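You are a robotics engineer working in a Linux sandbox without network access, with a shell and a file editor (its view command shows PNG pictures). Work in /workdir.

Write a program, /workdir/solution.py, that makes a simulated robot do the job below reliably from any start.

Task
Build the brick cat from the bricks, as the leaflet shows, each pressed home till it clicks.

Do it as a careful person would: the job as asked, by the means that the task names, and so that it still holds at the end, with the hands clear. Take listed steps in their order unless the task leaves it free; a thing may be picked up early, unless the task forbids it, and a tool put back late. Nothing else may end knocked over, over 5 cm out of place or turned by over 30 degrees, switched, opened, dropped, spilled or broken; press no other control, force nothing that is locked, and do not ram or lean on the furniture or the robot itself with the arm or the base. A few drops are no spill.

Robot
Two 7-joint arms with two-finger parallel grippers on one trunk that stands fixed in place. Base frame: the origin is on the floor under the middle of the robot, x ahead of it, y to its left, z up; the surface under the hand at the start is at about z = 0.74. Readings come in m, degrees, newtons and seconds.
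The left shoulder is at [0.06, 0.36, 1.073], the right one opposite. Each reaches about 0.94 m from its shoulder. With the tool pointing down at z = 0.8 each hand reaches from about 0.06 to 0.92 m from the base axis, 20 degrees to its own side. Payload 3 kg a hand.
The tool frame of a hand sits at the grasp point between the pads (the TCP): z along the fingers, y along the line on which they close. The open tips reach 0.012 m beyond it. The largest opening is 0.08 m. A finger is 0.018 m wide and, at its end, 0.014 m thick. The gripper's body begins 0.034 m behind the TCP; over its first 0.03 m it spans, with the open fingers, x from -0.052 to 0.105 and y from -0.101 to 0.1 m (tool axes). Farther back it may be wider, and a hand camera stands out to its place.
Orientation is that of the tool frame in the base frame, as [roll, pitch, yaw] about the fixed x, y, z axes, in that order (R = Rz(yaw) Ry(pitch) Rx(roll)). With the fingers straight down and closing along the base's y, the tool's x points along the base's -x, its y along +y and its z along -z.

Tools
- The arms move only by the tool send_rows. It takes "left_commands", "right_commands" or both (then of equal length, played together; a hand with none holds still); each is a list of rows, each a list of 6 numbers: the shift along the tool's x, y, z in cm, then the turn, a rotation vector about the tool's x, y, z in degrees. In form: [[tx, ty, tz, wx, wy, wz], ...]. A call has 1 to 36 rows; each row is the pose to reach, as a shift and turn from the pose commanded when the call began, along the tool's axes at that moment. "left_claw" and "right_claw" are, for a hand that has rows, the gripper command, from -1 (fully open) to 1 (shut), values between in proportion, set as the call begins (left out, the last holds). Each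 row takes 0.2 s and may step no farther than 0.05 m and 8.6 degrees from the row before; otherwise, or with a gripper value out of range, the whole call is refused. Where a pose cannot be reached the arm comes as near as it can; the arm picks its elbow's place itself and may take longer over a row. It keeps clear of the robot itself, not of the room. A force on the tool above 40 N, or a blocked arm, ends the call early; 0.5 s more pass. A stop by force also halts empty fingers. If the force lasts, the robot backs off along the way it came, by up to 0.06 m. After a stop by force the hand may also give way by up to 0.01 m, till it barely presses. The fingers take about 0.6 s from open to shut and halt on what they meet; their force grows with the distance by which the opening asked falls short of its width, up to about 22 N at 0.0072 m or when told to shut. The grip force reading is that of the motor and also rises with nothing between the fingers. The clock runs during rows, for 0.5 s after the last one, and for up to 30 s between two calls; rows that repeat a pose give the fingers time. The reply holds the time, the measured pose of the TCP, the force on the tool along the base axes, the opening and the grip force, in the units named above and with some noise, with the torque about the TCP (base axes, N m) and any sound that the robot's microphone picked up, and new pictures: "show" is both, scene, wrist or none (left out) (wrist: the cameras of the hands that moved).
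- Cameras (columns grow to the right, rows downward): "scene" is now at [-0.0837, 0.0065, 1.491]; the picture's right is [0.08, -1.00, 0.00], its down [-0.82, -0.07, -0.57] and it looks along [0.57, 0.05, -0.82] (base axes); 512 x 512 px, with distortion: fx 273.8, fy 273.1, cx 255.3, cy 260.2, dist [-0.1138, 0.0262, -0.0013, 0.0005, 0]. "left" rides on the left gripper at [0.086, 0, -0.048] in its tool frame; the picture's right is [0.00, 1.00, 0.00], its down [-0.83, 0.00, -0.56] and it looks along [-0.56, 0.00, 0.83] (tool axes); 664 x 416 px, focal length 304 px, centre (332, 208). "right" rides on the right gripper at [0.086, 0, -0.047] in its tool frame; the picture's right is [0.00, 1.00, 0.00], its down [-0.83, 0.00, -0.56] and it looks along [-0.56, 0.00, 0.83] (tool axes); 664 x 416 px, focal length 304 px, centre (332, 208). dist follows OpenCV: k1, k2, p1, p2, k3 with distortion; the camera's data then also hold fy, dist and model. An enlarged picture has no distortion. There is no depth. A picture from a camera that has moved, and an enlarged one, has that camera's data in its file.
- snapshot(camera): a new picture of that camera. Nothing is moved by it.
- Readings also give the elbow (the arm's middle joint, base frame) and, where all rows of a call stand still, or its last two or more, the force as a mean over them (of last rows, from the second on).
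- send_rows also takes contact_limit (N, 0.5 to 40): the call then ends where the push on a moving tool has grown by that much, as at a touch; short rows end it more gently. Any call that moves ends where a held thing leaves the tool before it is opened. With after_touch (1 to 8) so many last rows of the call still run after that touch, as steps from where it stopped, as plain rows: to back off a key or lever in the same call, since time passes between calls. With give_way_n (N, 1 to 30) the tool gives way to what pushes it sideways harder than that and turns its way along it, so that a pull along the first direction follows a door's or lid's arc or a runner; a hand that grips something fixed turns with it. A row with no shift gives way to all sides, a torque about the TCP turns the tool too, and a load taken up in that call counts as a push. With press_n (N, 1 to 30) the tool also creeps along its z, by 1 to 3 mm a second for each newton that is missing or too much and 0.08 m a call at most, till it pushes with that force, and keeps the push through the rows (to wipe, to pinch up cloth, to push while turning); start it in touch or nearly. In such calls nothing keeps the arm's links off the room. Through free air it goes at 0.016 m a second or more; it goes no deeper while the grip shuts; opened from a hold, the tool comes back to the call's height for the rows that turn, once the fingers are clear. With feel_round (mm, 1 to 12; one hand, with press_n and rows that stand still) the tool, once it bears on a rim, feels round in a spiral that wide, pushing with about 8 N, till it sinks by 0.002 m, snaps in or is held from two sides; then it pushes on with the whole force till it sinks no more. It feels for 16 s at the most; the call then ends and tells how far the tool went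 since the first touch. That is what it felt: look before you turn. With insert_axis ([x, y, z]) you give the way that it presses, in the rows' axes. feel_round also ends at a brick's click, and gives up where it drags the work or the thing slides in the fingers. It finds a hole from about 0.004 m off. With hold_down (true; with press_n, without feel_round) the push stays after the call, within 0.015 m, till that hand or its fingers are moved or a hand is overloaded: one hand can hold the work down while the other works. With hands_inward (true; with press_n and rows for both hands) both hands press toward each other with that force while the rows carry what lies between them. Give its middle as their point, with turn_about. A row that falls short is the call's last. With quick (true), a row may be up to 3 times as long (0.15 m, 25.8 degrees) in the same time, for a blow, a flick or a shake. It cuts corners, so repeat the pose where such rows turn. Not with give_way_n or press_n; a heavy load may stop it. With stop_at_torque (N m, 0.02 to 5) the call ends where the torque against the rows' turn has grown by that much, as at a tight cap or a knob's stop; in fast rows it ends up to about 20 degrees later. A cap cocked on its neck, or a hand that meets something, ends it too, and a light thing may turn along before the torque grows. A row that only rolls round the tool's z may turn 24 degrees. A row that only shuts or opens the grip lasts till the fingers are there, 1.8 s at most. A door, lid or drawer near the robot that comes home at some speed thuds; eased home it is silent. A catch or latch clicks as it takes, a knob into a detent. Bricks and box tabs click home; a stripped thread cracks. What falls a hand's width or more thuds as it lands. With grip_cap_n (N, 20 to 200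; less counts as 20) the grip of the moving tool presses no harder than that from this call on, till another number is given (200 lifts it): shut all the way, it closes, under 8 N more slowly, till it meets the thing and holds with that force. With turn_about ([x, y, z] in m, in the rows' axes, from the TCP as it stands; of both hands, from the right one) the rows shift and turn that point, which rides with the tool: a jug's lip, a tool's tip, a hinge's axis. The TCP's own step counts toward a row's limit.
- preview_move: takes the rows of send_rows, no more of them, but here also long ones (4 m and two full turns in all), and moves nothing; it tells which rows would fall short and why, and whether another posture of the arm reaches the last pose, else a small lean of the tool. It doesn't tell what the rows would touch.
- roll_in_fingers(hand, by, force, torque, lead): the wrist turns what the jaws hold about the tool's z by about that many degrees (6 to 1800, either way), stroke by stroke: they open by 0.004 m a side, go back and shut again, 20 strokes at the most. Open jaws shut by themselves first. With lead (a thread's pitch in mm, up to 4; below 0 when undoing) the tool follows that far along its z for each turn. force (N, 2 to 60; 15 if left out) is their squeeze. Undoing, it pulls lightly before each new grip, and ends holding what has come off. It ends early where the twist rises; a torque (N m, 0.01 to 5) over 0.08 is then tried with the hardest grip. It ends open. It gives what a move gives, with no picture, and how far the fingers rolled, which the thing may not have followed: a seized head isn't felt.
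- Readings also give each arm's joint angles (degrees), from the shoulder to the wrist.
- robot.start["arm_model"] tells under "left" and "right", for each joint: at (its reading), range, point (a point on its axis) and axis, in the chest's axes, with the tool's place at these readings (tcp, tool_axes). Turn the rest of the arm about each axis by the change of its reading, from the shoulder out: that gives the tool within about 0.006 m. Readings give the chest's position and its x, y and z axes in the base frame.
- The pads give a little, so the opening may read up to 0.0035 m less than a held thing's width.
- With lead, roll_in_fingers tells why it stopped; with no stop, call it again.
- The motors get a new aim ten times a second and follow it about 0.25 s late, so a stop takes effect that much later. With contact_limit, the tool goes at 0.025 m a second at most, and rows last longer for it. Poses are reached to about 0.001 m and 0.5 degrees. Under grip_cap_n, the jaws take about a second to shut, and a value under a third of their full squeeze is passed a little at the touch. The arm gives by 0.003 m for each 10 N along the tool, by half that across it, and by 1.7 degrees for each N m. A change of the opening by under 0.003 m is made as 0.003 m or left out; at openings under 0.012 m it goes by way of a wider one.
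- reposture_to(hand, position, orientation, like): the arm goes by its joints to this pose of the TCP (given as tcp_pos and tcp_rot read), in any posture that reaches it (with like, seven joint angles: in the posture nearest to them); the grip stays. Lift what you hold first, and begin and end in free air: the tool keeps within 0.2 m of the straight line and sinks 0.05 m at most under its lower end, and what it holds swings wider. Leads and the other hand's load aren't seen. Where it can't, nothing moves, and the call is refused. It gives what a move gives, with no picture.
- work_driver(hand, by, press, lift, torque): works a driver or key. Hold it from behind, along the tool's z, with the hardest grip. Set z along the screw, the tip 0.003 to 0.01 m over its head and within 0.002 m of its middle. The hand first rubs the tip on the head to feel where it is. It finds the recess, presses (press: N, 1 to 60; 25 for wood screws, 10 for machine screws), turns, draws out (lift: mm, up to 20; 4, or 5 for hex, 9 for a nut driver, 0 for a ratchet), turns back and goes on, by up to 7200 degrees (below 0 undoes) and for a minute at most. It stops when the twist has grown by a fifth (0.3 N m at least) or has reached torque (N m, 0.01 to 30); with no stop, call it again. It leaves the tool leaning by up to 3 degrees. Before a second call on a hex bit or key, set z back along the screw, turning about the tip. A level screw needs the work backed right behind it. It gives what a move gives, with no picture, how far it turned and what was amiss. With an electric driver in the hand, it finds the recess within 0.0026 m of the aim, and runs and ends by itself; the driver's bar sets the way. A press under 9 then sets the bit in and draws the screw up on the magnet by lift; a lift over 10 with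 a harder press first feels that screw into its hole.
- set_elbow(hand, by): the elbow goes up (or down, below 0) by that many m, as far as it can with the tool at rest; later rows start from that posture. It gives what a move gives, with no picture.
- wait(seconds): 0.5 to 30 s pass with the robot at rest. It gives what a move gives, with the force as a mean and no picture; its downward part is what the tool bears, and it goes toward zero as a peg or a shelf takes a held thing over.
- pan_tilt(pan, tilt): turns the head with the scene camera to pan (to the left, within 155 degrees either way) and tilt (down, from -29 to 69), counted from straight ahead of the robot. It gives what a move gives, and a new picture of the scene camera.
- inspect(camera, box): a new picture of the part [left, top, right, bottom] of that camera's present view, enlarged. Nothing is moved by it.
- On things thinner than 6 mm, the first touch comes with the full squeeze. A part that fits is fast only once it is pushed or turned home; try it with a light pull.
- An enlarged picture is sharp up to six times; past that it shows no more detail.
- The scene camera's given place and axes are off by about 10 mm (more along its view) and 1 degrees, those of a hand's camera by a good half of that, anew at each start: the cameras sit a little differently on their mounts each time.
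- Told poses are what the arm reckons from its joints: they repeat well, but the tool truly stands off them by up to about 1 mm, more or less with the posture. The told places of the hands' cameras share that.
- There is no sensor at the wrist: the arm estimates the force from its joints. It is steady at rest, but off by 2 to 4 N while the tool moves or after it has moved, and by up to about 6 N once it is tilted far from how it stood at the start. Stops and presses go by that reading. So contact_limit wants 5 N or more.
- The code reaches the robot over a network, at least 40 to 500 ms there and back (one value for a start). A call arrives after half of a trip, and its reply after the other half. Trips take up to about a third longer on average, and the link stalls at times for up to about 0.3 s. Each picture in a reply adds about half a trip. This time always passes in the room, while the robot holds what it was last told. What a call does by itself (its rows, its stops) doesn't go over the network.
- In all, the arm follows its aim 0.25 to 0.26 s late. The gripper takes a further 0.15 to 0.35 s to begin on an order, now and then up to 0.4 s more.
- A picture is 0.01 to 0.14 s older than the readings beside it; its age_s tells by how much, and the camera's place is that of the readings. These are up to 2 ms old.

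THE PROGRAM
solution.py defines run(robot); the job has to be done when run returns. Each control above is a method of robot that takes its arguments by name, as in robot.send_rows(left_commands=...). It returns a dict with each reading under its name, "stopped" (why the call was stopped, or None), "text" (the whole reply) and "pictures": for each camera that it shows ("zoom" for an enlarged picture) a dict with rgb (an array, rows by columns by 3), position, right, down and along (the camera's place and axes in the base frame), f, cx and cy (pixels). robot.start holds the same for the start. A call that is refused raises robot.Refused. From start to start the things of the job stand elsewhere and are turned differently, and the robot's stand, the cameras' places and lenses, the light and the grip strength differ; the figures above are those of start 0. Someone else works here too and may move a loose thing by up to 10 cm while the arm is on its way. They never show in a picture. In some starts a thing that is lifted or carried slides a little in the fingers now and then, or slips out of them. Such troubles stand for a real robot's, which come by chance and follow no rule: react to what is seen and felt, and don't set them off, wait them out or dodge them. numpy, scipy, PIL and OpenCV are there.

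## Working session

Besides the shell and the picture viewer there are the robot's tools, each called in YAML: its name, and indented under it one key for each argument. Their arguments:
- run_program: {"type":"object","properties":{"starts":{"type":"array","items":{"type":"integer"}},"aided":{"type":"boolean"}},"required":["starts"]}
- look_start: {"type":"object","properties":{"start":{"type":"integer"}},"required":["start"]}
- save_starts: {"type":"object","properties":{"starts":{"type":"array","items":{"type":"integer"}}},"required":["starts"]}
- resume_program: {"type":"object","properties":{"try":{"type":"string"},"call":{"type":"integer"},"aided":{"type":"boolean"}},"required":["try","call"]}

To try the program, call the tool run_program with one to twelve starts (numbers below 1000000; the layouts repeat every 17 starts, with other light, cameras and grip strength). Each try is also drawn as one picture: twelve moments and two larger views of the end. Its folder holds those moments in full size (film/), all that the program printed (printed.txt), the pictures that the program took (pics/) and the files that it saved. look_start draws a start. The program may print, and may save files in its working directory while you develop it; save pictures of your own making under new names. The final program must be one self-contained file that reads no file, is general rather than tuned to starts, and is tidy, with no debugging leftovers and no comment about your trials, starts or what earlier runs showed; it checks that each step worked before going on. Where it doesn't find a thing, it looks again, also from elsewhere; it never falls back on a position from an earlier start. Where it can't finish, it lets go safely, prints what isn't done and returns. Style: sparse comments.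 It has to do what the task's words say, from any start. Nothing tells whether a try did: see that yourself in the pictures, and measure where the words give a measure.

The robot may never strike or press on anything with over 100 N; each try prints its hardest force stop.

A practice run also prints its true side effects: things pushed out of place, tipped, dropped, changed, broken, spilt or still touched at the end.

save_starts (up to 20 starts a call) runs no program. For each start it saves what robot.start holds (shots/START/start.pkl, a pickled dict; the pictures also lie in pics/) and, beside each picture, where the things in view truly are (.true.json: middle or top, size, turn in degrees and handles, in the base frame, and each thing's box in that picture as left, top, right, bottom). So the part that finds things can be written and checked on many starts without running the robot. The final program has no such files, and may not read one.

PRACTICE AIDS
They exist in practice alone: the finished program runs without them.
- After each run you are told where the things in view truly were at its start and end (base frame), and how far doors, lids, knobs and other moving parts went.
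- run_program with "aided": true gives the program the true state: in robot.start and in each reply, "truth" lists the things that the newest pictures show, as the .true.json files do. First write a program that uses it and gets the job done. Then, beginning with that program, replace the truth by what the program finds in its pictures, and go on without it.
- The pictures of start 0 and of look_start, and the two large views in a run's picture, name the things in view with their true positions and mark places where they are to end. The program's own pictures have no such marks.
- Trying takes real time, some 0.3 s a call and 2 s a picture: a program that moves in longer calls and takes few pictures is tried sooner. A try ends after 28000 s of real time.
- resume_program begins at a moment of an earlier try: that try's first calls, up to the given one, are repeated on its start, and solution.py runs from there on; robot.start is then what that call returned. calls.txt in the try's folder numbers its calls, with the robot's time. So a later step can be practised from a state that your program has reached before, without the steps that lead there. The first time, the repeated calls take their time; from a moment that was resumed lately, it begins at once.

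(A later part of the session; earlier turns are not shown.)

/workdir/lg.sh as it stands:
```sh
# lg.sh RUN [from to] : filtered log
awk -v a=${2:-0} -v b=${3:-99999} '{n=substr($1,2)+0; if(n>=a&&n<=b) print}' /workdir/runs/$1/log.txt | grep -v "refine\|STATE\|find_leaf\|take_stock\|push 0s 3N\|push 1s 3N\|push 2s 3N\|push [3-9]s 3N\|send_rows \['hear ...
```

run_program:
  starts: [401,402,403,404,405,406,407,408,409,410,411,412]

```text
start 401: the program ran to its end; ended at 851 s after 344 calls; force stops 0; side effects: none; picture: runs/027_start401/film.png
truly, at the start (base frame, m): green base plate middle [0.689, -0.039, 0.745], turned -97.0 degrees; white two-by-two brick middle [0.721, -0.164, 0.752], turned 94.0 degrees; white two-by-two brick middle [0.819, 0.104, 0.752], turned 128.0 degrees; orange two-by-six brick middle [0.801, -0.133, 0.752], turned 65.0 degrees; orange two-by-four brick middle [0.614, -0.206, 0.752], turned 91.0 degrees; white two-by-two brick middle [0.842, 0.232, 0.752], turned 71.0 degrees; red two-by-two building plate middle [0.77, 0.334, 0.745], turned 60.0 degrees; brown one-by-two brick middle [0.773, -0.044, 0.752], turned 52.0 degrees; orange two-by-three brick middle [0.872, 0.318, 0.752], turned 83.0 degrees; white one-by-two brick middle [0.756, 0.239, 0.752], turned 89.0 degrees; orange two-by-four brick middle [0.703, 0.317, 0.752], turned -86.0 degrees; pink one-by-two building tile middle [0.673, -0.261, 0.743], turned -117.0 degrees; brown one-by-two sloped brick middle [0.724, 0.096, 0.752], turned 80.0 degrees; brown one-by-two sloped brick middle [0.583, 0.168, 0.752], turned 105.0 degrees
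truly, at the end (base frame, m): green base plate middle [0.68, -0.037, 0.745], turned -97.0 degrees; white two-by-two brick middle [0.677, -0.069, 0.758], turned 83.0 degrees; white two-by-two brick middle [0.684, -0.005, 0.758], turned 173.0 degrees; orange two-by-six brick middle [0.68, -0.037, 0.777], turned 83.0 degrees; orange two-by-four brick middle [0.682, -0.021, 0.797], turned 83.0 degrees; white two-by-two brick middle [0.677, -0.069, 0.797], turned 83.0 degrees; red two-by-two building plate middle [0.677, -0.069, 0.809], turned 83.0 degrees; brown one-by-two brick middle [0.725, -0.077, 0.752], turned 149.0 degrees; orange two-by-three brick middle [0.702, 0.22, 0.752], turned 82.0 degrees; white one-by-two brick middle [0.756, 0.239, 0.752], turned 89.0 degrees; orange two-by-four brick middle [0.703, 0.317, 0.752], turned -86.0 degrees; pink one-by-two building tile middle [0.673, -0.261, 0.743], turned -117.0 degrees; brown one-by-two sloped brick middle [0.701, 0.139, 0.752], turned 79.0 degrees; brown one-by-two sloped brick middle [0.58, 0.16, 0.752], turned 134.0 degrees
Step 7: the brown 1x2 brick slipped out of the fingers.
Step 7: the brown 1x2 brick has moved.
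Step 7: the right hand was held up on its way.
Step 7: the right hand was held up on its way.
Step 7: there is no clear way for the hand.
Step 7: there is no clear way for the hand.
Step 7: there is no clear way for the hand.
Step 7: there is no clear way for the hand.
Not done: still to be put on are brown 1x2 brick, orange 2x3 brick, white 1x2 brick, orange 2x4 brick, pink tile, brown sloped brick, brown sloped brick.

start 402: the program ran to its end; ended at 1632 s after 769 calls; force stops 0; side effects: none; picture: runs/027_start402/film.png
truly, at the start (base frame, m): green base plate middle [0.686, -0.005, 0.745], turned -78.0 degrees; white two-by-two brick middle [0.708, -0.185, 0.752], turned 60.0 degrees; white two-by-two brick middle [0.817, 0.092, 0.752], turned 87.0 degrees; orange two-by-six brick middle [0.819, -0.087, 0.752], turned 105.0 degrees; orange two-by-four brick middle [0.773, -0.271, 0.752], turned 82.0 degrees; white two-by-two brick middle [0.818, 0.168, 0.752], turned 84.0 degrees; red two-by-two building plate middle [0.742, 0.184, 0.745], turned 103.0 degrees; brown one-by-two brick middle [0.638, -0.157, 0.752], turned 83.0 degrees; orange two-by-three brick middle [0.762, 0.358, 0.752], turned 86.0 degrees; white one-by-two brick middle [0.584, 0.309, 0.752], turned 67.0 degrees; orange two-by-four brick middle [0.717, 0.274, 0.752], turned -79.0 degrees; pink one-by-two building tile middle [0.64, -0.223, 0.743], turned -82.0 degrees; brown one-by-two sloped brick middle [0.752, 0.111, 0.752], turned 82.0 degrees; brown one-by-two sloped brick middle [0.659, 0.269, 0.752], turned 125.0 degrees
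truly, at the end (base frame, m): green base plate middle [0.678, -0.002, 0.745], turned -76.0 degrees; white two-by-two brick middle [0.67, 0.029, 0.758], turned 104.0 degrees; white two-by-two brick middle [0.685, -0.033, 0.758], turned 104.0 degrees; orange two-by-six brick middle [0.678, -0.002, 0.777], turned 104.0 degrees; orange two-by-four brick middle [0.674, 0.014, 0.796], turned 104.0 degrees; white two-by-two brick middle [0.685, -0.033, 0.796], turned -166.0 degrees; red two-by-two building plate middle [0.685, -0.033, 0.809], turned 104.0 degrees; brown one-by-two brick middle [0.668, 0.037, 0.816], turned 14.0 degrees; orange two-by-three brick middle [0.687, -0.041, 0.822], turned 104.0 degrees; white one-by-two brick middle [0.668, 0.037, 0.835], turned 14.0 degrees; orange two-by-four brick middle [0.685, -0.033, 0.841], turned -166.0 degrees; pink one-by-two building tile middle [0.69, -0.056, 0.833], turned -167.0 degrees; brown one-by-two sloped brick middle [0.708, -0.027, 0.861], turned -76.0 degrees; brown one-by-two sloped brick middle [0.661, -0.039, 0.86], turned -77.0 degrees
Step 1: the orange 2x6 brick slipped out of the fingers.
Step 5: the white 2x2 brick slipped out of the fingers.
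Step 7: the brown 1x2 brick has moved.
Step 10: the orange 2x4 brick slipped out of the fingers.
Step 10: the orange 2x4 brick is no longer where it was.
Step 12: the brown sloped brick slipped out of the fingers.
Step 12: the brown sloped brick slipped out of the fingers.
Step 13: the brown sloped brick slipped out of the fingers.
The cat is built.

start 403: the program ran to its end; ended at 1224 s after 547 calls; force stops 0; side effects: none; picture: runs/027_start403/film.png
truly, at the start (base frame, m): green base plate middle [0.695, -0.045, 0.745], turned -52.0 degrees; white two-by-two brick middle [0.706, -0.153, 0.752], turned 104.0 degrees; white two-by-two brick middle [0.774, 0.102, 0.752], turned 59.0 degrees; orange two-by-six brick middle [0.773, -0.193, 0.752], turned 92.0 degrees; orange two-by-four brick middle [0.607, -0.22, 0.752], turned 103.0 degrees; white two-by-two brick middle [0.714, 0.103, 0.752], turned 114.0 degrees; red two-by-two building plate middle [0.77, 0.298, 0.745], turned 94.0 degrees; brown one-by-two brick middle [0.579, -0.122, 0.752], turned 83.0 degrees; orange two-by-three brick middle [0.885, 0.261, 0.752], turned 101.0 degrees; white one-by-two brick middle [0.702, 0.342, 0.752], turned 74.0 degrees; orange two-by-four brick middle [0.707, 0.27, 0.752], turned -95.0 degrees; pink one-by-two building tile middle [0.688, -0.209, 0.743], turned -109.0 degrees; brown one-by-two sloped brick middle [0.611, 0.145, 0.752], turned 122.0 degrees; brown one-by-two sloped brick middle [0.636, 0.201, 0.752], turned 120.0 degrees; leaflet middle [0.957, -0.008, 0.873], turned -79.0 degrees
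truly, at the end (base frame, m): green base plate middle [0.657, -0.026, 0.745], turned -54.0 degrees; white two-by-two brick middle [0.676, -0.052, 0.758], turned 126.0 degrees; white two-by-two brick middle [0.676, -0.052, 0.796], turned 36.0 degrees; orange two-by-six brick middle [0.657, -0.026, 0.777], turned 126.0 degrees; orange two-by-four brick middle [0.648, -0.013, 0.797], turned 126.0 degrees; white two-by-two brick middle [0.638, 0.0, 0.758], turned 126.0 degrees; red two-by-two building plate middle [0.676, -0.052, 0.809], turned 36.0 degrees; brown one-by-two brick middle [0.634, 0.007, 0.816], turned 36.0 degrees; orange two-by-three brick middle [0.681, -0.058, 0.822], turned 126.0 degrees; white one-by-two brick middle [0.634, 0.007, 0.835], turned 36.0 degrees; orange two-by-four brick middle [0.676, -0.052, 0.841], turned -144.0 degrees; pink one-by-two building tile middle [0.69, -0.071, 0.833], turned -144.0 degrees; brown one-by-two sloped brick middle [0.696, -0.037, 0.86], turned -54.0 degrees; brown one-by-two sloped brick middle [0.657, -0.066, 0.861], turned -54.0 degrees
Step 3: the orange 2x6 brick slipped out of the fingers.
Step 8: the orange 2x3 brick slipped out of the fingers.
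The cat is built.

start 404: the program ran to its end; ended at 1231 s after 562 calls; force stops 0; side effects: none; picture: runs/027_start404/film.png
truly, at the start (base frame, m): green base plate middle [0.704, 0.038, 0.745], turned -89.0 degrees; white two-by-two brick middle [0.699, -0.097, 0.752], turned 81.0 degrees; white two-by-two brick middle [0.624, 0.096, 0.752], turned 117.0 degrees; orange two-by-six brick middle [0.775, -0.172, 0.752], turned 95.0 degrees; orange two-by-four brick middle [0.728, -0.272, 0.752], turned 92.0 degrees; white two-by-two brick middle [0.715, 0.184, 0.752], turned 61.0 degrees; red two-by-two building plate middle [0.781, 0.254, 0.745], turned 101.0 degrees; brown one-by-two brick middle [0.724, -0.16, 0.752], turned 94.0 degrees; orange two-by-three brick middle [0.878, 0.29, 0.752], turned 53.0 degrees; white one-by-two brick middle [0.643, 0.321, 0.752], turned 76.0 degrees; orange two-by-four brick middle [0.73, 0.276, 0.752], turned -89.0 degrees; pink one-by-two building tile middle [0.582, -0.113, 0.743], turned -68.0 degrees; brown one-by-two sloped brick middle [0.771, 0.188, 0.752], turned 126.0 degrees; brown one-by-two sloped brick middle [0.613, 0.232, 0.752], turned 64.0 degrees; leaflet middle [0.933, -0.072, 0.873], turned -85.0 degrees
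truly, at the end (base frame, m): green base plate middle [0.684, 0.04, 0.745], turned -86.0 degrees; white two-by-two brick middle [0.682, 0.072, 0.758], turned 94.0 degrees; white two-by-two brick middle [0.687, 0.008, 0.758], turned 94.0 degrees; orange two-by-six brick middle [0.684, 0.04, 0.777], turned -86.0 degrees; orange two-by-four brick middle [0.687, 0.008, 0.841], turned 4.0 degrees; white two-by-two brick middle [0.687, 0.008, 0.796], turned 94.0 degrees; red two-by-two building plate middle [0.687, 0.008, 0.809], turned 94.0 degrees; brown one-by-two brick middle [0.681, 0.08, 0.816], turned -176.0 degrees; orange two-by-three brick middle [0.687, 0.0, 0.822], turned 94.0 degrees; white one-by-two brick middle [0.681, 0.08, 0.835], turned 4.0 degrees; orange two-by-four brick middle [0.683, 0.056, 0.797], turned -86.0 degrees; pink one-by-two building tile middle [0.688, -0.016, 0.833], turned 4.0 degrees; brown one-by-two sloped brick middle [0.71, 0.01, 0.861], turned -85.0 degrees; brown one-by-two sloped brick middle [0.662, 0.006, 0.86], turned -86.0 degrees
Step 1: the brown sloped brick has moved.
Step 3: the orange 2x6 brick slipped out of the fingers.
Step 7: the brown 1x2 brick slipped out of the fingers.
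Step 12: the brown sloped brick cannot be taken as it lies.
The cat is built.

start 405: the program ran to its end; ended at 1389 s after 616 calls; force stops 0; side effects: none; picture: runs/027_start405/film.png
truly, at the start (base frame, m): green base plate middle [0.735, -0.032, 0.745], turned -88.0 degrees; white two-by-two brick middle [0.709, -0.184, 0.752], turned 128.0 degrees; white two-by-two brick middle [0.823, 0.168, 0.752], turned 58.0 degrees; orange two-by-six brick middle [0.841, -0.144, 0.752], turned 92.0 degrees; orange two-by-four brick middle [0.782, -0.146, 0.752], turned 97.0 degrees; white two-by-two brick middle [0.709, 0.13, 0.752], turned 95.0 degrees; red two-by-two building plate middle [0.807, 0.249, 0.745], turned 71.0 degrees; brown one-by-two brick middle [0.623, -0.144, 0.752], turned 69.0 degrees; orange two-by-three brick middle [0.87, 0.272, 0.752], turned 79.0 degrees; white one-by-two brick middle [0.77, 0.186, 0.752], turned 104.0 degrees; orange two-by-four brick middle [0.706, 0.269, 0.752], turned -104.0 degrees; pink one-by-two building tile middle [0.661, -0.146, 0.743], turned -95.0 degrees; brown one-by-two sloped brick middle [0.58, 0.086, 0.752], turned 66.0 degrees; brown one-by-two sloped brick middle [0.657, 0.178, 0.752], turned 118.0 degrees
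truly, at the end (base frame, m): green base plate middle [0.682, -0.014, 0.745], turned -87.0 degrees; white two-by-two brick middle [0.68, 0.018, 0.758], turned 93.0 degrees; white two-by-two brick middle [0.683, -0.046, 0.796], turned 93.0 degrees; orange two-by-six brick middle [0.682, -0.014, 0.777], turned 93.0 degrees; orange two-by-four brick middle [0.681, 0.002, 0.797], turned 93.0 degrees; white two-by-two brick middle [0.683, -0.046, 0.758], turned 93.0 degrees; red two-by-two building plate middle [0.683, -0.046, 0.809], turned 93.0 degrees; brown one-by-two brick middle [0.68, 0.026, 0.816], turned 3.0 degrees; orange two-by-three brick middle [0.684, -0.054, 0.822], turned 93.0 degrees; white one-by-two brick middle [0.68, 0.026, 0.835], turned -177.0 degrees; orange two-by-four brick middle [0.683, -0.046, 0.841], turned -177.0 degrees; pink one-by-two building tile middle [0.684, -0.07, 0.833], turned -177.0 degrees; brown one-by-two sloped brick middle [0.707, -0.045, 0.86], turned -87.0 degrees; brown one-by-two sloped brick middle [0.659, -0.047, 0.861], turned -87.0 degrees
Step 1: the pink tile slipped out of the fingers.
Step 1: the white 2x2 brick slipped out of the fingers.
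Step 3: the orange 2x6 brick is no longer where it was.
Step 4: the orange 2x4 brick is no longer where it was.
Step 5: the white 2x2 brick slipped out of the fingers.
Step 12: the brown sloped brick cannot be taken as it lies.
The cat is built.

start 406: the program ran to its end; ended at 1291 s after 622 calls; force stops 0; side effects: none; picture: runs/027_start406/film.png
truly, at the start (base frame, m): green base plate middle [0.711, 0.039, 0.745], turned -97.0 degrees; white two-by-two brick middle [0.78, -0.1, 0.752], turned 57.0 degrees; white two-by-two brick middle [0.783, 0.06, 0.752], turned 88.0 degrees; orange two-by-six brick middle [0.787, -0.194, 0.752], turned 102.0 degrees; orange two-by-four brick middle [0.613, -0.242, 0.752], turned 74.0 degrees; white two-by-two brick middle [0.793, 0.142, 0.752], turned 87.0 degrees; red two-by-two building plate middle [0.816, 0.311, 0.745], turned 87.0 degrees; brown one-by-two brick middle [0.572, -0.163, 0.752], turned 95.0 degrees; orange two-by-three brick middle [0.895, 0.305, 0.752], turned 61.0 degrees; white one-by-two brick middle [0.628, 0.294, 0.752], turned 76.0 degrees; orange two-by-four brick middle [0.708, 0.274, 0.752], turned -81.0 degrees; pink one-by-two building tile middle [0.735, -0.239, 0.743], turned -87.0 degrees; brown one-by-two sloped brick middle [0.62, 0.068, 0.752], turned 95.0 degrees; brown one-by-two sloped brick middle [0.565, 0.208, 0.752], turned 101.0 degrees; leaflet middle [1.006, -0.039, 0.873], turned -106.0 degrees
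truly, at the end (base frame, m): green base plate middle [0.68, 0.034, 0.745], turned -98.0 degrees; white two-by-two brick middle [0.676, 0.003, 0.797], turned 82.0 degrees; white two-by-two brick middle [0.676, 0.003, 0.758], turned 82.0 degrees; orange two-by-six brick middle [0.68, 0.034, 0.777], turned 82.0 degrees; orange two-by-four brick middle [0.676, 0.003, 0.841], turned -8.0 degrees; white two-by-two brick middle [0.685, 0.066, 0.758], turned 82.0 degrees; red two-by-two building plate middle [0.676, 0.003, 0.809], turned 82.0 degrees; brown one-by-two brick middle [0.686, 0.074, 0.816], turned 172.0 degrees; orange two-by-three brick middle [0.675, -0.005, 0.822], turned 82.0 degrees; white one-by-two brick middle [0.686, 0.074, 0.835], turned -7.0 degrees; orange two-by-four brick middle [0.683, 0.05, 0.797], turned -98.0 degrees; pink one-by-two building tile middle [0.673, -0.021, 0.833], turned -8.0 degrees; brown one-by-two sloped brick middle [0.7, 0.0, 0.861], turned -98.0 degrees; brown one-by-two sloped brick middle [0.653, 0.006, 0.861], turned -98.0 degrees
Step 8: the orange 2x3 brick has moved.
Step 8: the orange 2x3 brick slipped out of the fingers.
Step 9: the white 1x2 brick slipped out of the fingers.
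The cat is built.

start 407: the program ran to its end; ended at 1232 s after 600 calls; force stops 0; side effects: none; picture: runs/027_start407/film.png
truly, at the start (base frame, m): green base plate middle [0.732, -0.023, 0.745], turned -112.0 degrees; white two-by-two brick middle [0.721, -0.197, 0.752], turned 116.0 degrees; white two-by-two brick middle [0.638, 0.071, 0.752], turned 55.0 degrees; orange two-by-six brick middle [0.837, -0.061, 0.752], turned 89.0 degrees; orange two-by-four brick middle [0.791, -0.264, 0.752], turned 85.0 degrees; white two-by-two brick middle [0.698, 0.116, 0.752], turned 102.0 degrees; red two-by-two building plate middle [0.779, 0.187, 0.745], turned 89.0 degrees; brown one-by-two brick middle [0.614, -0.049, 0.752], turned 114.0 degrees; orange two-by-three brick middle [0.925, 0.277, 0.752], turned 61.0 degrees; white one-by-two brick middle [0.654, 0.291, 0.752], turned 80.0 degrees; orange two-by-four brick middle [0.587, 0.271, 0.752], turned -82.0 degrees; pink one-by-two building tile middle [0.577, -0.1, 0.743], turned -67.0 degrees; brown one-by-two sloped brick middle [0.648, 0.152, 0.752], turned 85.0 degrees; brown one-by-two sloped brick middle [0.715, 0.188, 0.752], turned 124.0 degrees
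truly, at the end (base frame, m): green base plate middle [0.697, -0.012, 0.745], turned -111.0 degrees; white two-by-two brick middle [0.686, -0.042, 0.797], turned 159.0 degrees; white two-by-two brick middle [0.709, 0.018, 0.758], turned -21.0 degrees; orange two-by-six brick middle [0.697, -0.012, 0.777], turned 69.0 degrees; orange two-by-four brick middle [0.703, 0.003, 0.797], turned 69.0 degrees; white two-by-two brick middle [0.686, -0.042, 0.758], turned 69.0 degrees; red two-by-two building plate middle [0.686, -0.042, 0.809], turned 69.0 degrees; brown one-by-two brick middle [0.711, 0.025, 0.816], turned 159.0 degrees; orange two-by-three brick middle [0.683, -0.05, 0.822], turned 69.0 degrees; white one-by-two brick middle [0.711, 0.025, 0.835], turned -21.0 degrees; orange two-by-four brick middle [0.686, -0.042, 0.841], turned -21.0 degrees; pink one-by-two building tile middle [0.677, -0.065, 0.833], turned -21.0 degrees; brown one-by-two sloped brick middle [0.708, -0.051, 0.861], turned -111.0 degrees; brown one-by-two sloped brick middle [0.663, -0.034, 0.86], turned -111.0 degrees
Step 1: the white 2x2 brick slipped out of the fingers.
Step 1: the left hand was held up on its way.
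Step 1: the white 2x2 brick slipped out of the fingers.
Step 7: the brown 1x2 brick cannot be taken as it lies.
Step 9: the white 1x2 brick slipped out of the fingers.
The cat is built.

start 408: the program ran to its end; ended at 992 s after 411 calls; force stops 0; side effects: none; picture: runs/027_start408/film.png
truly, at the start (base frame, m): green base plate middle [0.742, 0.013, 0.745], turned -93.0 degrees; white two-by-two brick middle [0.607, -0.113, 0.752], turned 96.0 degrees; white two-by-two brick middle [0.581, 0.075, 0.752], turned 66.0 degrees; orange two-by-six brick middle [0.787, -0.195, 0.752], turned 70.0 degrees; orange two-by-four brick middle [0.711, -0.27, 0.752], turned 79.0 degrees; white two-by-two brick middle [0.789, 0.192, 0.752], turned 101.0 degrees; red two-by-two building plate middle [0.735, 0.241, 0.745], turned 86.0 degrees; brown one-by-two brick middle [0.688, -0.136, 0.752], turned 78.0 degrees; orange two-by-three brick middle [0.835, 0.29, 0.752], turned 80.0 degrees; white one-by-two brick middle [0.597, 0.302, 0.752], turned 121.0 degrees; orange two-by-four brick middle [0.714, 0.325, 0.752], turned -99.0 degrees; pink one-by-two building tile middle [0.636, -0.257, 0.743], turned -81.0 degrees; brown one-by-two sloped brick middle [0.677, 0.161, 0.752], turned 83.0 degrees; brown one-by-two sloped brick middle [0.633, 0.119, 0.752], turned 112.0 degrees
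truly, at the end (base frame, m): green base plate middle [0.707, 0.014, 0.745], turned -94.0 degrees; white two-by-two brick middle [0.624, -0.184, 0.752], turned 125.0 degrees; white two-by-two brick middle [0.704, -0.018, 0.758], turned 86.0 degrees; orange two-by-six brick middle [0.781, -0.119, 0.752], turned 87.0 degrees; orange two-by-four brick middle [0.711, -0.27, 0.752], turned 79.0 degrees; white two-by-two brick middle [0.709, 0.046, 0.758], turned 86.0 degrees; red two-by-two building plate middle [0.735, 0.241, 0.745], turned 86.0 degrees; brown one-by-two brick middle [0.688, -0.136, 0.752], turned 78.0 degrees; orange two-by-three brick middle [0.835, 0.29, 0.752], turned 80.0 degrees; white one-by-two brick middle [0.597, 0.302, 0.752], turned 121.0 degrees; orange two-by-four brick middle [0.714, 0.325, 0.752], turned -99.0 degrees; pink one-by-two building tile middle [0.636, -0.257, 0.743], turned -81.0 degrees; brown one-by-two sloped brick middle [0.68, 0.18, 0.752], turned 83.0 degrees; brown one-by-two sloped brick middle [0.633, 0.119, 0.752], turned 112.0 degrees
Step 2: the white 2x2 brick slipped out of the fingers.
Step 3: the right hand was held up on its way.
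Step 3: the right hand was held up on its way.
Step 3: the right hand was held up on its way.
Step 3: the right hand was held up on its way.
Step 3: the right hand was held up on its way.
Step 3: the right hand was held up on its way.
Step 3: the right hand was held up on its way.
Step 3: the right hand was held up on its way.
Not done: still to be put on are orange 2x6 brick, orange 2x4 brick, white 2x2 brick, red 2x2 plate, brown 1x2 brick, orange 2x3 brick, white 1x2 brick, orange 2x4 brick, pink tile, brown sloped brick, brown sloped brick.

start 409: the program ran to its end; ended at 1281 s after 558 calls; force stops 0; side effects: none; picture: runs/027_start409/film.png
truly, at the start (base frame, m): green base plate middle [0.692, -0.029, 0.745], turned -107.0 degrees; white two-by-two brick middle [0.788, -0.029, 0.752], turned 86.0 degrees; white two-by-two brick middle [0.68, 0.076, 0.752], turned 82.0 degrees; orange two-by-six brick middle [0.789, -0.233, 0.752], turned 98.0 degrees; orange two-by-four brick middle [0.787, -0.121, 0.752], turned 105.0 degrees; white two-by-two brick middle [0.762, 0.21, 0.752], turned 54.0 degrees; red two-by-two building plate middle [0.785, 0.271, 0.745], turned 93.0 degrees; brown one-by-two brick middle [0.732, -0.168, 0.752], turned 110.0 degrees; orange two-by-three brick middle [0.883, 0.296, 0.752], turned 117.0 degrees; white one-by-two brick middle [0.629, 0.328, 0.752], turned 93.0 degrees; orange two-by-four brick middle [0.712, 0.302, 0.752], turned -59.0 degrees; pink one-by-two building tile middle [0.565, -0.08, 0.743], turned -99.0 degrees; brown one-by-two sloped brick middle [0.592, 0.049, 0.752], turned 53.0 degrees; brown one-by-two sloped brick middle [0.708, 0.222, 0.752], turned 71.0 degrees
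truly, at the end (base frame, m): green base plate middle [0.674, -0.03, 0.745], turned -108.0 degrees; white two-by-two brick middle [0.684, 0.001, 0.758], turned 72.0 degrees; white two-by-two brick middle [0.664, -0.06, 0.758], turned 72.0 degrees; orange two-by-six brick middle [0.674, -0.03, 0.777], turned 72.0 degrees; orange two-by-four brick middle [0.679, -0.015, 0.797], turned 72.0 degrees; white two-by-two brick middle [0.664, -0.06, 0.797], turned 72.0 degrees; red two-by-two building plate middle [0.664, -0.06, 0.809], turned 162.0 degrees; brown one-by-two brick middle [0.686, 0.008, 0.816], turned 162.0 degrees; orange two-by-three brick middle [0.661, -0.068, 0.822], turned 72.0 degrees; white one-by-two brick middle [0.686, 0.008, 0.835], turned 162.0 degrees; orange two-by-four brick middle [0.664, -0.06, 0.841], turned -18.0 degrees; pink one-by-two building tile middle [0.656, -0.083, 0.833], turned -18.0 degrees; brown one-by-two sloped brick middle [0.686, -0.068, 0.861], turned -108.0 degrees; brown one-by-two sloped brick middle [0.641, -0.053, 0.861], turned -108.0 degrees
Step 1: the white 2x2 brick has moved.
Step 2: the white 2x2 brick slipped out of the fingers.
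Step 7: the brown 1x2 brick slipped out of the fingers.
The cat is built.

start 410: the program ran to its end; ended at 1307 s after 535 calls; force stops 0; side effects: none; picture: runs/027_start410/film.png
truly, at the start (base frame, m): green base plate middle [0.689, 0.002, 0.745], turned -98.0 degrees; white two-by-two brick middle [0.75, -0.109, 0.752], turned 84.0 degrees; white two-by-two brick middle [0.717, 0.228, 0.752], turned 66.0 degrees; orange two-by-six brick middle [0.807, -0.125, 0.752], turned 82.0 degrees; orange two-by-four brick middle [0.595, -0.14, 0.752], turned 113.0 degrees; white two-by-two brick middle [0.901, 0.194, 0.752], turned 79.0 degrees; red two-by-two building plate middle [0.814, 0.297, 0.745], turned 87.0 degrees; brown one-by-two brick middle [0.672, -0.137, 0.752], turned 128.0 degrees; orange two-by-three brick middle [0.905, 0.307, 0.752], turned 68.0 degrees; white one-by-two brick middle [0.704, 0.298, 0.752], turned 55.0 degrees; orange two-by-four brick middle [0.81, 0.145, 0.752], turned -115.0 degrees; pink one-by-two building tile middle [0.682, -0.246, 0.743], turned -121.0 degrees; brown one-by-two sloped brick middle [0.672, 0.117, 0.752], turned 81.0 degrees; brown one-by-two sloped brick middle [0.752, 0.105, 0.752], turned 69.0 degrees
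truly, at the end (base frame, m): green base plate middle [0.678, 0.001, 0.745], turned -97.0 degrees; white two-by-two brick middle [0.675, -0.03, 0.758], turned 83.0 degrees; white two-by-two brick middle [0.675, -0.03, 0.796], turned 83.0 degrees; orange two-by-six brick middle [0.678, 0.001, 0.777], turned 83.0 degrees; orange two-by-four brick middle [0.68, 0.017, 0.796], turned 83.0 degrees; white two-by-two brick middle [0.682, 0.033, 0.758], turned 83.0 degrees; red two-by-two building plate middle [0.675, -0.03, 0.809], turned 83.0 degrees; brown one-by-two brick middle [0.683, 0.041, 0.816], turned 173.0 degrees; orange two-by-three brick middle [0.674, -0.038, 0.822], turned 83.0 degrees; white one-by-two brick middle [0.683, 0.041, 0.835], turned -7.0 degrees; orange two-by-four brick middle [0.675, -0.03, 0.841], turned 173.0 degrees; pink one-by-two building tile middle [0.672, -0.054, 0.833], turned 174.0 degrees; brown one-by-two sloped brick middle [0.699, -0.033, 0.861], turned -97.0 degrees; brown one-by-two sloped brick middle [0.651, -0.027, 0.86], turned -96.0 degrees
Step 1: the white 2x2 brick slipped out of the fingers.
Step 5: the white 2x2 brick slipped out of the fingers.
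Step 5: the white 2x2 brick slipped out of the fingers.
Step 8: the orange 2x3 brick slipped out of the fingers.
The cat is built.

start 411: the program ran to its end; ended at 1419 s after 677 calls; force stops 0; side effects: none; picture: runs/027_start411/film.png
truly, at the start (base frame, m): green base plate middle [0.67, -0.034, 0.745], turned -108.0 degrees; white two-by-two brick middle [0.758, -0.031, 0.752], turned 128.0 degrees; white two-by-two brick middle [0.749, 0.151, 0.752], turned 85.0 degrees; orange two-by-six brick middle [0.777, -0.234, 0.752], turned 97.0 degrees; orange two-by-four brick middle [0.702, -0.224, 0.752], turned 86.0 degrees; white two-by-two brick middle [0.745, 0.237, 0.752], turned 73.0 degrees; red two-by-two building plate middle [0.78, 0.3, 0.745], turned 75.0 degrees; brown one-by-two brick middle [0.677, -0.141, 0.752], turned 103.0 degrees; orange two-by-three brick middle [0.889, 0.239, 0.752], turned 123.0 degrees; white one-by-two brick middle [0.591, 0.23, 0.752], turned 67.0 degrees; orange two-by-four brick middle [0.714, 0.311, 0.752], turned -99.0 degrees; pink one-by-two building tile middle [0.761, -0.105, 0.743], turned -81.0 degrees; brown one-by-two sloped brick middle [0.605, 0.148, 0.752], turned 82.0 degrees; brown one-by-two sloped brick middle [0.648, 0.184, 0.752], turned 103.0 degrees
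truly, at the end (base frame, m): green base plate middle [0.66, -0.035, 0.745], turned -112.0 degrees; white two-by-two brick middle [0.648, -0.065, 0.758], turned 158.0 degrees; white two-by-two brick middle [0.672, -0.006, 0.758], turned 68.0 degrees; orange two-by-six brick middle [0.66, -0.035, 0.777], turned 68.0 degrees; orange two-by-four brick middle [0.666, -0.021, 0.797], turned 68.0 degrees; white two-by-two brick middle [0.648, -0.065, 0.797], turned 68.0 degrees; red two-by-two building plate middle [0.648, -0.065, 0.809], turned 68.0 degrees; brown one-by-two brick middle [0.675, 0.002, 0.816], turned 158.0 degrees; orange two-by-three brick middle [0.646, -0.073, 0.822], turned 68.0 degrees; white one-by-two brick middle [0.675, 0.002, 0.835], turned -22.0 degrees; orange two-by-four brick middle [0.649, -0.065, 0.841], turned -22.0 degrees; pink one-by-two building tile middle [0.64, -0.088, 0.833], turned 158.0 degrees; brown one-by-two sloped brick middle [0.671, -0.074, 0.86], turned -112.0 degrees; brown one-by-two sloped brick middle [0.627, -0.056, 0.861], turned -112.0 degrees
Step 1: the left camera's views of the base plate do not agree.
Step 6: the red 2x2 plate slipped out of the fingers.
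Step 8: the orange 2x3 brick has moved.
Step 11: the pink tile slipped out of the fingers.
The cat is built.

start 412: the program ran to its end; ended at 1077 s after 523 calls; force stops 0; side effects: none; picture: runs/027_start412/film.png
truly, at the start (base frame, m): green base plate middle [0.715, -0.029, 0.745], turned -99.0 degrees; white two-by-two brick middle [0.806, -0.03, 0.752], turned 119.0 degrees; white two-by-two brick middle [0.708, 0.201, 0.752], turned 68.0 degrees; orange two-by-six brick middle [0.789, -0.197, 0.752], turned 98.0 degrees; orange two-by-four brick middle [0.713, -0.226, 0.752], turned 84.0 degrees; white two-by-two brick middle [0.815, 0.161, 0.752], turned 85.0 degrees; red two-by-two building plate middle [0.705, 0.273, 0.745], turned 92.0 degrees; brown one-by-two brick middle [0.565, -0.087, 0.752], turned 104.0 degrees; orange two-by-three brick middle [0.845, 0.26, 0.752], turned 91.0 degrees; white one-by-two brick middle [0.656, 0.326, 0.752], turned 62.0 degrees; orange two-by-four brick middle [0.579, 0.246, 0.752], turned -92.0 degrees; pink one-by-two building tile middle [0.639, -0.142, 0.743], turned -65.0 degrees; brown one-by-two sloped brick middle [0.728, 0.085, 0.752], turned 92.0 degrees; brown one-by-two sloped brick middle [0.758, 0.173, 0.752], turned 95.0 degrees
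truly, at the end (base frame, m): green base plate middle [0.684, -0.024, 0.745], turned -99.0 degrees; white two-by-two brick middle [0.679, -0.056, 0.758], turned 171.0 degrees; white two-by-two brick middle [0.679, -0.056, 0.796], turned 81.0 degrees; orange two-by-six brick middle [0.684, -0.024, 0.777], turned 81.0 degrees; orange two-by-four brick middle [0.686, -0.008, 0.797], turned 81.0 degrees; white two-by-two brick middle [0.689, 0.007, 0.758], turned 81.0 degrees; red two-by-two building plate middle [0.679, -0.056, 0.809], turned 81.0 degrees; brown one-by-two brick middle [0.69, 0.015, 0.816], turned 171.0 degrees; orange two-by-three brick middle [0.678, -0.064, 0.822], turned 81.0 degrees; white one-by-two brick middle [0.69, 0.015, 0.835], turned -9.0 degrees; orange two-by-four brick middle [0.679, -0.056, 0.841], turned -9.0 degrees; pink one-by-two building tile middle [0.676, -0.08, 0.833], turned -9.0 degrees; brown one-by-two sloped brick middle [0.703, -0.06, 0.861], turned -99.0 degrees; brown one-by-two sloped brick middle [0.656, -0.052, 0.861], turned -99.0 degrees
Step 1: the white 2x2 brick has moved.
Step 3: the orange 2x6 brick slipped out of the fingers.
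Step 11: the pink tile slipped out of the fingers.
The cat is built.
```

```bash
cd /workdir; grep -n "DROP\|TROUBLE" runs/027_start408/log.txt | head -12 | cut -c1-150; W=220 sh lg.sh 027_start408 135 215 | grep -v "hover\|push\|watch_\|sight" | head -50
```

```text
83:[106] DROP white 2x2 brick [0.69 0.01 0.8 ]
84:[107] add_next TROUBLE the white 2x2 brick slipped out of the fingers
85:[107] work TROUBLE the white 2x2 brick slipped out of the fingers
130:[257] add_next TROUBLE the right hand was held up on its way
131:[257] work TROUBLE the right hand was held up on its way
147:[288] add_next TROUBLE the right hand was held up on its way
148:[288] work TROUBLE the right hand was held up on its way
159:[307] add_next TROUBLE the right hand was held up on its way
160:[307] work TROUBLE the right hand was held up on its way
171:[326] add_next TROUBLE the right hand was held up on its way
172:[326] work TROUBLE the right hand was held up on its way
183:[345] add_next TROUBLE the right hand was held up on its way
[143] find_fallen 31s white 2x2 brick near [0.65 -0.08 0.76] views 6 [650.35 -75.23 752.88] up [0. -0. -1.] 0.82
[143] survey 115s orange 2x4 brick (714.5,325.3,741.1|81.4) 0.89; white 2x2 brick (789.2,192.3,741.1|11.2) 0.90; white 1x2 brick (597.4,302.7,741.1|121.2) 0.99; red 2x2 plate (735.1,241.1,741.1|85.9) 0.93; brown sloped b
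[143] plan_turn 1s right cost 24.9 w 32 pick [19.2 -8.51 66.1 ] put [0.62 -0.17 0.77] [-45.03 -26. 120. ] up [-0. -0.96 -0.29]
[150] pick 27s right white 2x2 brick (650.5,-75.8,764.6|156.1) grip [-0.01 -0. 4.01] [19.2 -8.5 66.13] op 0.0309 held [-0.57 0. -3.29]
[155] set_down 17s (620.0,-175.0,768.0|-60.0)
[189] find_fallen 24s white 2x2 brick near [0.62 -0.17 0.76] views 6 [619.34 -174.54 757.17] up [0.54 -0.84 -0. ] 0.61
[189] survey 119s orange 2x4 brick (714.5,325.3,741.1|81.4) 0.89; white 2x2 brick (790.7,195.7,741.1|12.6) 0.90; white 1x2 brick (597.4,302.7,741.1|121.2) 0.99; red 2x2 plate (734.6,240.4,741.1|84.2) 0.93; brown sloped b
[189] plan_turn 2s right cost 0.2 w 32 pick [37.13 23.6 -57.56] put [0.62 -0.17 0.77] [-18.19 -10.5 -60. ] up [0. 0.42 0.91]
[196] pick 32s right white 2x2 brick (613.4,-165.1,757.2|32.4) grip [0.13 16. 11.68] [37.16 23.55 -57.64] op 0.0309 held [-2.59 -0. 19.96]
[199] send_rows ["stopped in row 12 (right hand): the force on the tool changed by as much as was asked; the commanded pose now lies on the row's line, as far along as the tool got"]
[202] set_down 18s (620.0,-175.0,765.2|120.0)
```

```bash
cd /workdir && grep -n "DROP\|TROUBLE" runs/027_start401/log.txt | head -12 | cut -c1-150; W=220 sh lg.sh 027_start401 270 400 | grep -v "hover\|push\|watch_\|sight" | head -50; cat t21.py
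```

```text
203:[253] DROP brown 1x2 brick [0.69 0.   0.86]
204:[254] add_next TROUBLE the brown 1x2 brick slipped out of the fingers
205:[254] work TROUBLE the brown 1x2 brick slipped out of the fingers
212:[292] pick TROUBLE the brown 1x2 brick has moved
213:[292] pick TROUBLE the brown 1x2 brick has moved
214:[292] prepare TROUBLE the brown 1x2 brick has moved
215:[292] work TROUBLE the brown 1x2 brick has moved
221:[327] pick TROUBLE the right hand was held up on its way
222:[327] pick TROUBLE the right hand was held up on its way
223:[327] prepare TROUBLE the right hand was held up on its way
224:[327] work TROUBLE the right hand was held up on its way
226:[329] work TROUBLE the right hand was held up on its way
[288] find_fallen 14s brown 1x2 brick near [0.67 -0.03 0.79] views 6 [656.44 -17.03 789.59] up [0.98 -0.14 0.11] 0.34
[288] survey 98s orange 2x4 brick (701.9,316.4,739.9|94.0) 0.93; white 1x2 brick (757.3,239.5,739.9|89.1) 0.88; pink tile (672.6,-261.7,739.9|62.6) 0.87; orange 2x3 brick (700.4,219.2,739.9|82.1) 0.00; brown sloped brick
[288] plan_turn 3s right cost 5.5 w 32 pick [2.57 15.79 170.75] put [0.62 -0.2 0.77] [-26. -45.03 150. ] up [-0.06 0.26 0.96]
[292] pick TROUBLE the brown 1x2 brick has moved
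[292] pick TROUBLE the brown 1x2 brick has moved
[292] prepare TROUBLE the brown 1x2 brick has moved
[292] work TROUBLE the brown 1x2 brick has moved
[296] find_base 3s (680.0,-37.1,739.9|-96.6)
[326] find_fallen 13s brown 1x2 brick near [0.73 -0.08 0.75] views 5 [725.39 -76.74 751.6 ] up [0. 0. 1.] 0.67
[326] survey 105s orange 2x4 brick (701.9,316.4,739.9|94.0) 0.93; white 1x2 brick (757.3,239.5,739.9|89.1) 0.88; pink tile (672.6,-261.7,739.9|62.6) 0.87; orange 2x3 brick (700.4,219.2,739.9|82.1) 0.00; brown sloped bric
[327] send_rows ['right hand out of reach, approached as far as the arm can: row 8 (row 8: the arm is stretched; short by 0.004 m and 2.0 degrees)']
[327] pick TROUBLE the right hand was held up on its way
[327] pick TROUBLE the right hand was held up on its way
[327] prepare TROUBLE the right hand was held up on its way
[327] work TROUBLE the right hand was held up on its way
[329] send_rows ['right hand out of reach, approached as far as the arm can: row 1 (row 1: joint 3 at its end (1 is at the shoulder); short by 0.011 m and 0.0 degrees)']
[329] work TROUBLE the right hand was held up on its way
[332] find_base 3s (680.3,-37.7,739.9|-97.2)
[332] survey 0s orange 2x4 brick (701.9,316.4,739.9|94.0) 0.93; white 1x2 brick (757.3,239.5,739.9|89.1) 0.88; pink tile (672.6,-261.7,739.9|62.6) 0.87; orange 2x3 brick (700.4,219.2,739.9|82.1) 0.00; brown sloped brick 
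[333] pick TROUBLE there is no clear way for the hand
[333] pick TROUBLE there is no clear way for the hand
[333] prepare TROUBLE there is no clear way for the hand
[333] work TROUBLE there is no clear way for the hand
[335] find_base 3s (679.8,-37.3,739.9|-96.6)
[335] survey 0s orange 2x4 brick (701.9,316.4,739.9|94.0) 0.93; white 1x2 brick (757.3,239.5,739.9|89.1) 0.88; pink tile (672.6,-261.7,739.9|62.6) 0.87; orange 2x3 brick (700.4,219.2,739.9|82.1) 0.00; brown sloped brick 
[336] pick TROUBLE there is no clear way for the hand
[336] pick TROUBLE there is no clear way for the hand
[336] prepare TROUBLE there is no clear way for the hand
[336] work TROUBLE there is no clear way for the hand
[338] find_base 5s (680.1,-36.5,739.9|-96.6)
[338] survey 0s orange 2x4 brick (701.9,316.4,739.9|94.0) 0.93; white 1x2 brick (757.3,239.5,739.9|89.1) 0.88; pink tile (672.6,-261.7,739.9|62.6) 0.87; orange 2x3 brick (700.4,219.2,739.9|82.1) 0.00; brown sloped brick 
[339] pick TROUBLE there is no clear way for the hand
[339] pick TROUBLE there is no clear way for the hand
[339] prepare TROUBLE there is no clear way for the hand
[339] work TROUBLE there is no clear way for the hand
[341] find_base 5s (680.2,-37.3,739.9|-96.6)
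[341] survey 0s orange 2x4 brick (701.9,316.4,739.9|94.0) 0.93; white 1x2 brick (757.3,239.5,739.9|89.1) 0.88; pink tile (672.6,-261.7,739.9|62.6) 0.87; orange 2x3 brick (700.4,219.2,739.9|82.1) 0.00; brown sloped brick 
[342] pick TROUBLE there is no clear way for the hand
[342] pick TROUBLE there is no clear way for the hand
[342] prepare TROUBLE there is no clear way for the hand
[342] work TROUBLE there is no clear way for the hand
[344] real 1586s cpu 201s
from dev import *
r=Run(sys.argv[1]); 
for n in range(int(sys.argv[2]),int(sys.argv[3])+1):
    name,kw,rep=r.calls[n]
    if name!='send_rows': print(n,name,kw.get('camera','')); continue
    h='left' if 'left_commands' in kw else 'right'; rows=np.array(kw[h+'_commands'])
    print(n,h,len(rows),rows[-1].round(2),{k:(round(v,2) if isinstance(v,float) else v) for k,v in kw.items() if 'commands' not in k and k!='insert_axis'},'->',(np.array(rep[h+'_tcp_pos'])*1e3).round(1),np.array(rep[h+'_tcp_rot']),'F',np.array(rep[h+'_wrist_force']),'op',rep[h+'_opening'],(rep['stopped'] or '')[:60],rep.get('heard',''), np.array(rep[h+'_joint angles']).round(0) if len(sys.argv)>4 else '')
```

```bash
cd /workdir && W=260 sh lg.sh 027_start408 203 308 | cut -c1-260 | grep -v "survey" | head -60; python t21.py 027_start408 250 258 j | cut -c1-260;  python t21.py 027_start408 302 308 j | cut -c1-260
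```

```text
[227] find_fallen 41s white 2x2 brick near [0.62 -0.18 0.76] views 5 [624.15 -183.84 752.84] up [0. -0. 1.] 0.69
[235] pick 40s left white 2x2 brick (788.6,192.5,741.1|11.7) grip [0. 0. 20.] [0. -0. -168.34] op 0.0306 held [-0.12 -0. 20.46]
[238] watch_held 3s [0.17 0.14 20.02] [-0.31 0.02] yaw 0.01
[238] watch_base 0s (707.9,13.2,741.3|-93.5) [0. 0.]
[238] sight 3s home (709.8,45.3,767.9|-3.4) slack 71 heading -183
[241] hover 3s [-0.49 0.56 6.19] [-0.31 0.01 -0.15] F [0. 0.6 -0.4]
[243] push 4s 6N [0.21 0.36 3.19] F [-1.6 2.1 6.5] 
[244] push 4s 14N [0.21 0.36 0.19] F [-1.1 2.8 15.4] click
[248] watch_base 0s (706.5,14.6,741.5|-93.7) [0. -0.]
[248] is_on 1s True 0.83
[256] pick 28s right orange 2x6 brick (786.7,-195.3,741.1|70.1) grip [0. 0. 15.] [0. -0. 70.12] op 0.0309 held [-0.02 0. 15.26]
[257] send_rows ['right hand out of reach, approached as far as the arm can: row 9 (row 9: joint 1 at its end (1 is at the shoulder); short by 0.02 m and 1.0 degrees)']
[257] add_next TROUBLE the right hand was held up on its way
[257] work TROUBLE the right hand was held up on its way
[263] set_down 16s (780.0,-120.0,756.4|-97.2)
[266] find_base 4s (707.2,13.7,741.1|-93.7)
[273] pick 25s left brown sloped brick (676.7,161.6,741.1|83.2) grip [-5. 0. 15.] [0. -0. 83.21] op 0.015 held [-4.59 -0. 14.77]
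[276] send_rows ["stopped in row 11 (left hand): the force on the tool changed by as much as was asked; the commanded pose now lies on the row's line, as far along as the tool got"]
[279] set_down 14s (679.5,175.4,755.9|-96.8)
[287] pick 24s right orange 2x6 brick (780.5,-119.4,741.1|82.8) grip [0. 0. 15.] [0. -0. 82.76] op 0.0309 held [0.25 0. 14.76]
[288] send_rows ['right hand out of reach, approached as far as the arm can: row 6 (row 6: joint 1 at its end (1 is at the shoulder); short by 0.017 m and 0.0 degrees)']
[288] add_next TROUBLE the right hand was held up on its way
[288] work TROUBLE the right hand was held up on its way
[292] send_rows ["stopped in row 12 (right hand): the force on the tool changed by as much as was asked; the commanded pose now lies on the row's line, as far along as the tool got"]
[295] set_down 20s (780.0,-119.8,755.9|-95.4)
[298] find_base 2s (706.2,13.8,741.1|-93.8)
[306] pick 31s right orange 2x6 brick (780.2,-120.2,741.1|84.7) grip [0. 0. 15.] [0. -0. 84.7] op 0.0309 held [-0.01 -0. 14.25]
[307] send_rows ['right hand out of reach, approached as far as the arm can: row 6 (row 6: joint 1 at its end (1 is at the shoulder); short by 0.017 m and 0.0 degrees)']
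[307] add_next TROUBLE the right hand was held up on its way
[307] work TROUBLE the right hand was held up on its way
250 right 14 [-32.76  16.46  13.99  -0.21   0.11 -70.14] {'right_claw': -0.04} -> [ 787.7 -196.1  840.4] [-180.     0.  -110.2] F [ 1.9 -0.6  0.6] op 0.0418   [ 160.  -66. -127.   71.  -53.   67.  -35.]
251 snapshot right
252 right 3 [-0.04  0.12  5.33 -0.   -0.   -0.4 ] {} -> [ 786.2 -194.7  786.6] [ 180.     0.  -109.8] F [ 0.2 -0.9 -1.3] op 0.0418   [ 160.  -73. -126.   70.  -58.   65.  -34.]
253 snapshot right
254 right 8 [ 0.04 -0.07  3.05  0.   -0.    0.08] {'contact_limit': 8} -> [ 786.8 -195.3  756.3] [ 180.     0.  -109.7] F [ 2.2 -2.2  1.8] op 0.0418   [ 161.  -76. -128.   68.  -60.   63.  -34.]
255 right 3 [0. 0. 0. 0. 0. 0.] {'right_claw': 1.0} -> [ 786.8 -195.4  756.4] [ 180.     0.  -109.7] F [ 2.2 -2.2  1.9] op 0.0309   [ 161.  -76. -128.   68.  -60.   63.  -34.]
256 right 4 [ 0.  0. -2.  0. -0.  0.] {} -> [ 786.5 -195.7  776.4] [ 180.     0.  -109.7] F [ 1.2 -0.7 -1. ] op 0.0309   [ 160.  -74. -126.   69.  -59.   64.  -34.]
257 right 11 [-17.1   14.62  -4.16   0.     0.   -15.98] {} -> [723.6 -30.4 817.8] [179.9   0.  -97.2] F [ 0.8 -0.5  0.2] op 0.0309   [164. -95. -91.  71. -94.  88. -28.]
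258 right 4 [ 0.    0.01 -3.5   0.    0.    0.  ] {} -> [723.7 -30.8 853.2] [179.9   0.  -97.2] F [ 1.1 -0.1 -1.7] op 0.0309   [164. -89. -93.  72. -88.  87. -28.]
302 right 3 [ 0.08 -0.11  5.41  0.4   0.   -0.07] {} -> [ 779.9 -119.7  787.4] [-179.9    0.   -95.4] F [ 1.1 -0.8 -0.4] op 0.0411   [ 163.  -86. -108.   63.  -78.   76.  -41.]
303 snapshot right
304 right 8 [ 0.04 -0.03  3.13 -0.1  -0.   -0.1 ] {'contact_limit': 8} -> [ 780.4 -120.1  755.3] [-179.9    0.   -95.4] F [ 2.2 -0.3  1.6] op 0.0411   [ 164.  -89. -109.   60.  -79.   74.  -42.]
305 right 3 [0. 0. 0. 0. 0. 0.] {'right_claw': 1.0} -> [ 780.5 -120.2  755.4] [-179.9    0.   -95.1] F [2.3 0.1 1.7] op 0.0309   [ 164.  -89. -109.   60.  -79.   74.  -42.]
306 right 4 [ 0. -0. -2.  0. -0. -0.] {} -> [ 780.8 -120.8  776. ] [-179.9    0.   -95.1] F [ 1.  -0.9 -1.3] op 0.0309   [ 163.  -87. -108.   62.  -78.   75.  -42.]
307 right 9 [-12.78   8.58  -4.11  -0.1   -0.    -1.29] {} -> [738.8 -45.9 817.2] [-179.8   -0.1  -94.4] F [ 1.  -1.6  0.1] op 0.0309   [164. -94. -92.  69. -93.  87. -33.]
308 right 4 [ 0.01 -0.01 -3.5   0.    0.    0.  ] {} -> [739.  -46.1 852.5] [-179.8    0.   -94.4] F [ 1.4 -0.5 -0.5] op 0.0309   [164. -88. -94.  69. -87.  86. -33.]
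```

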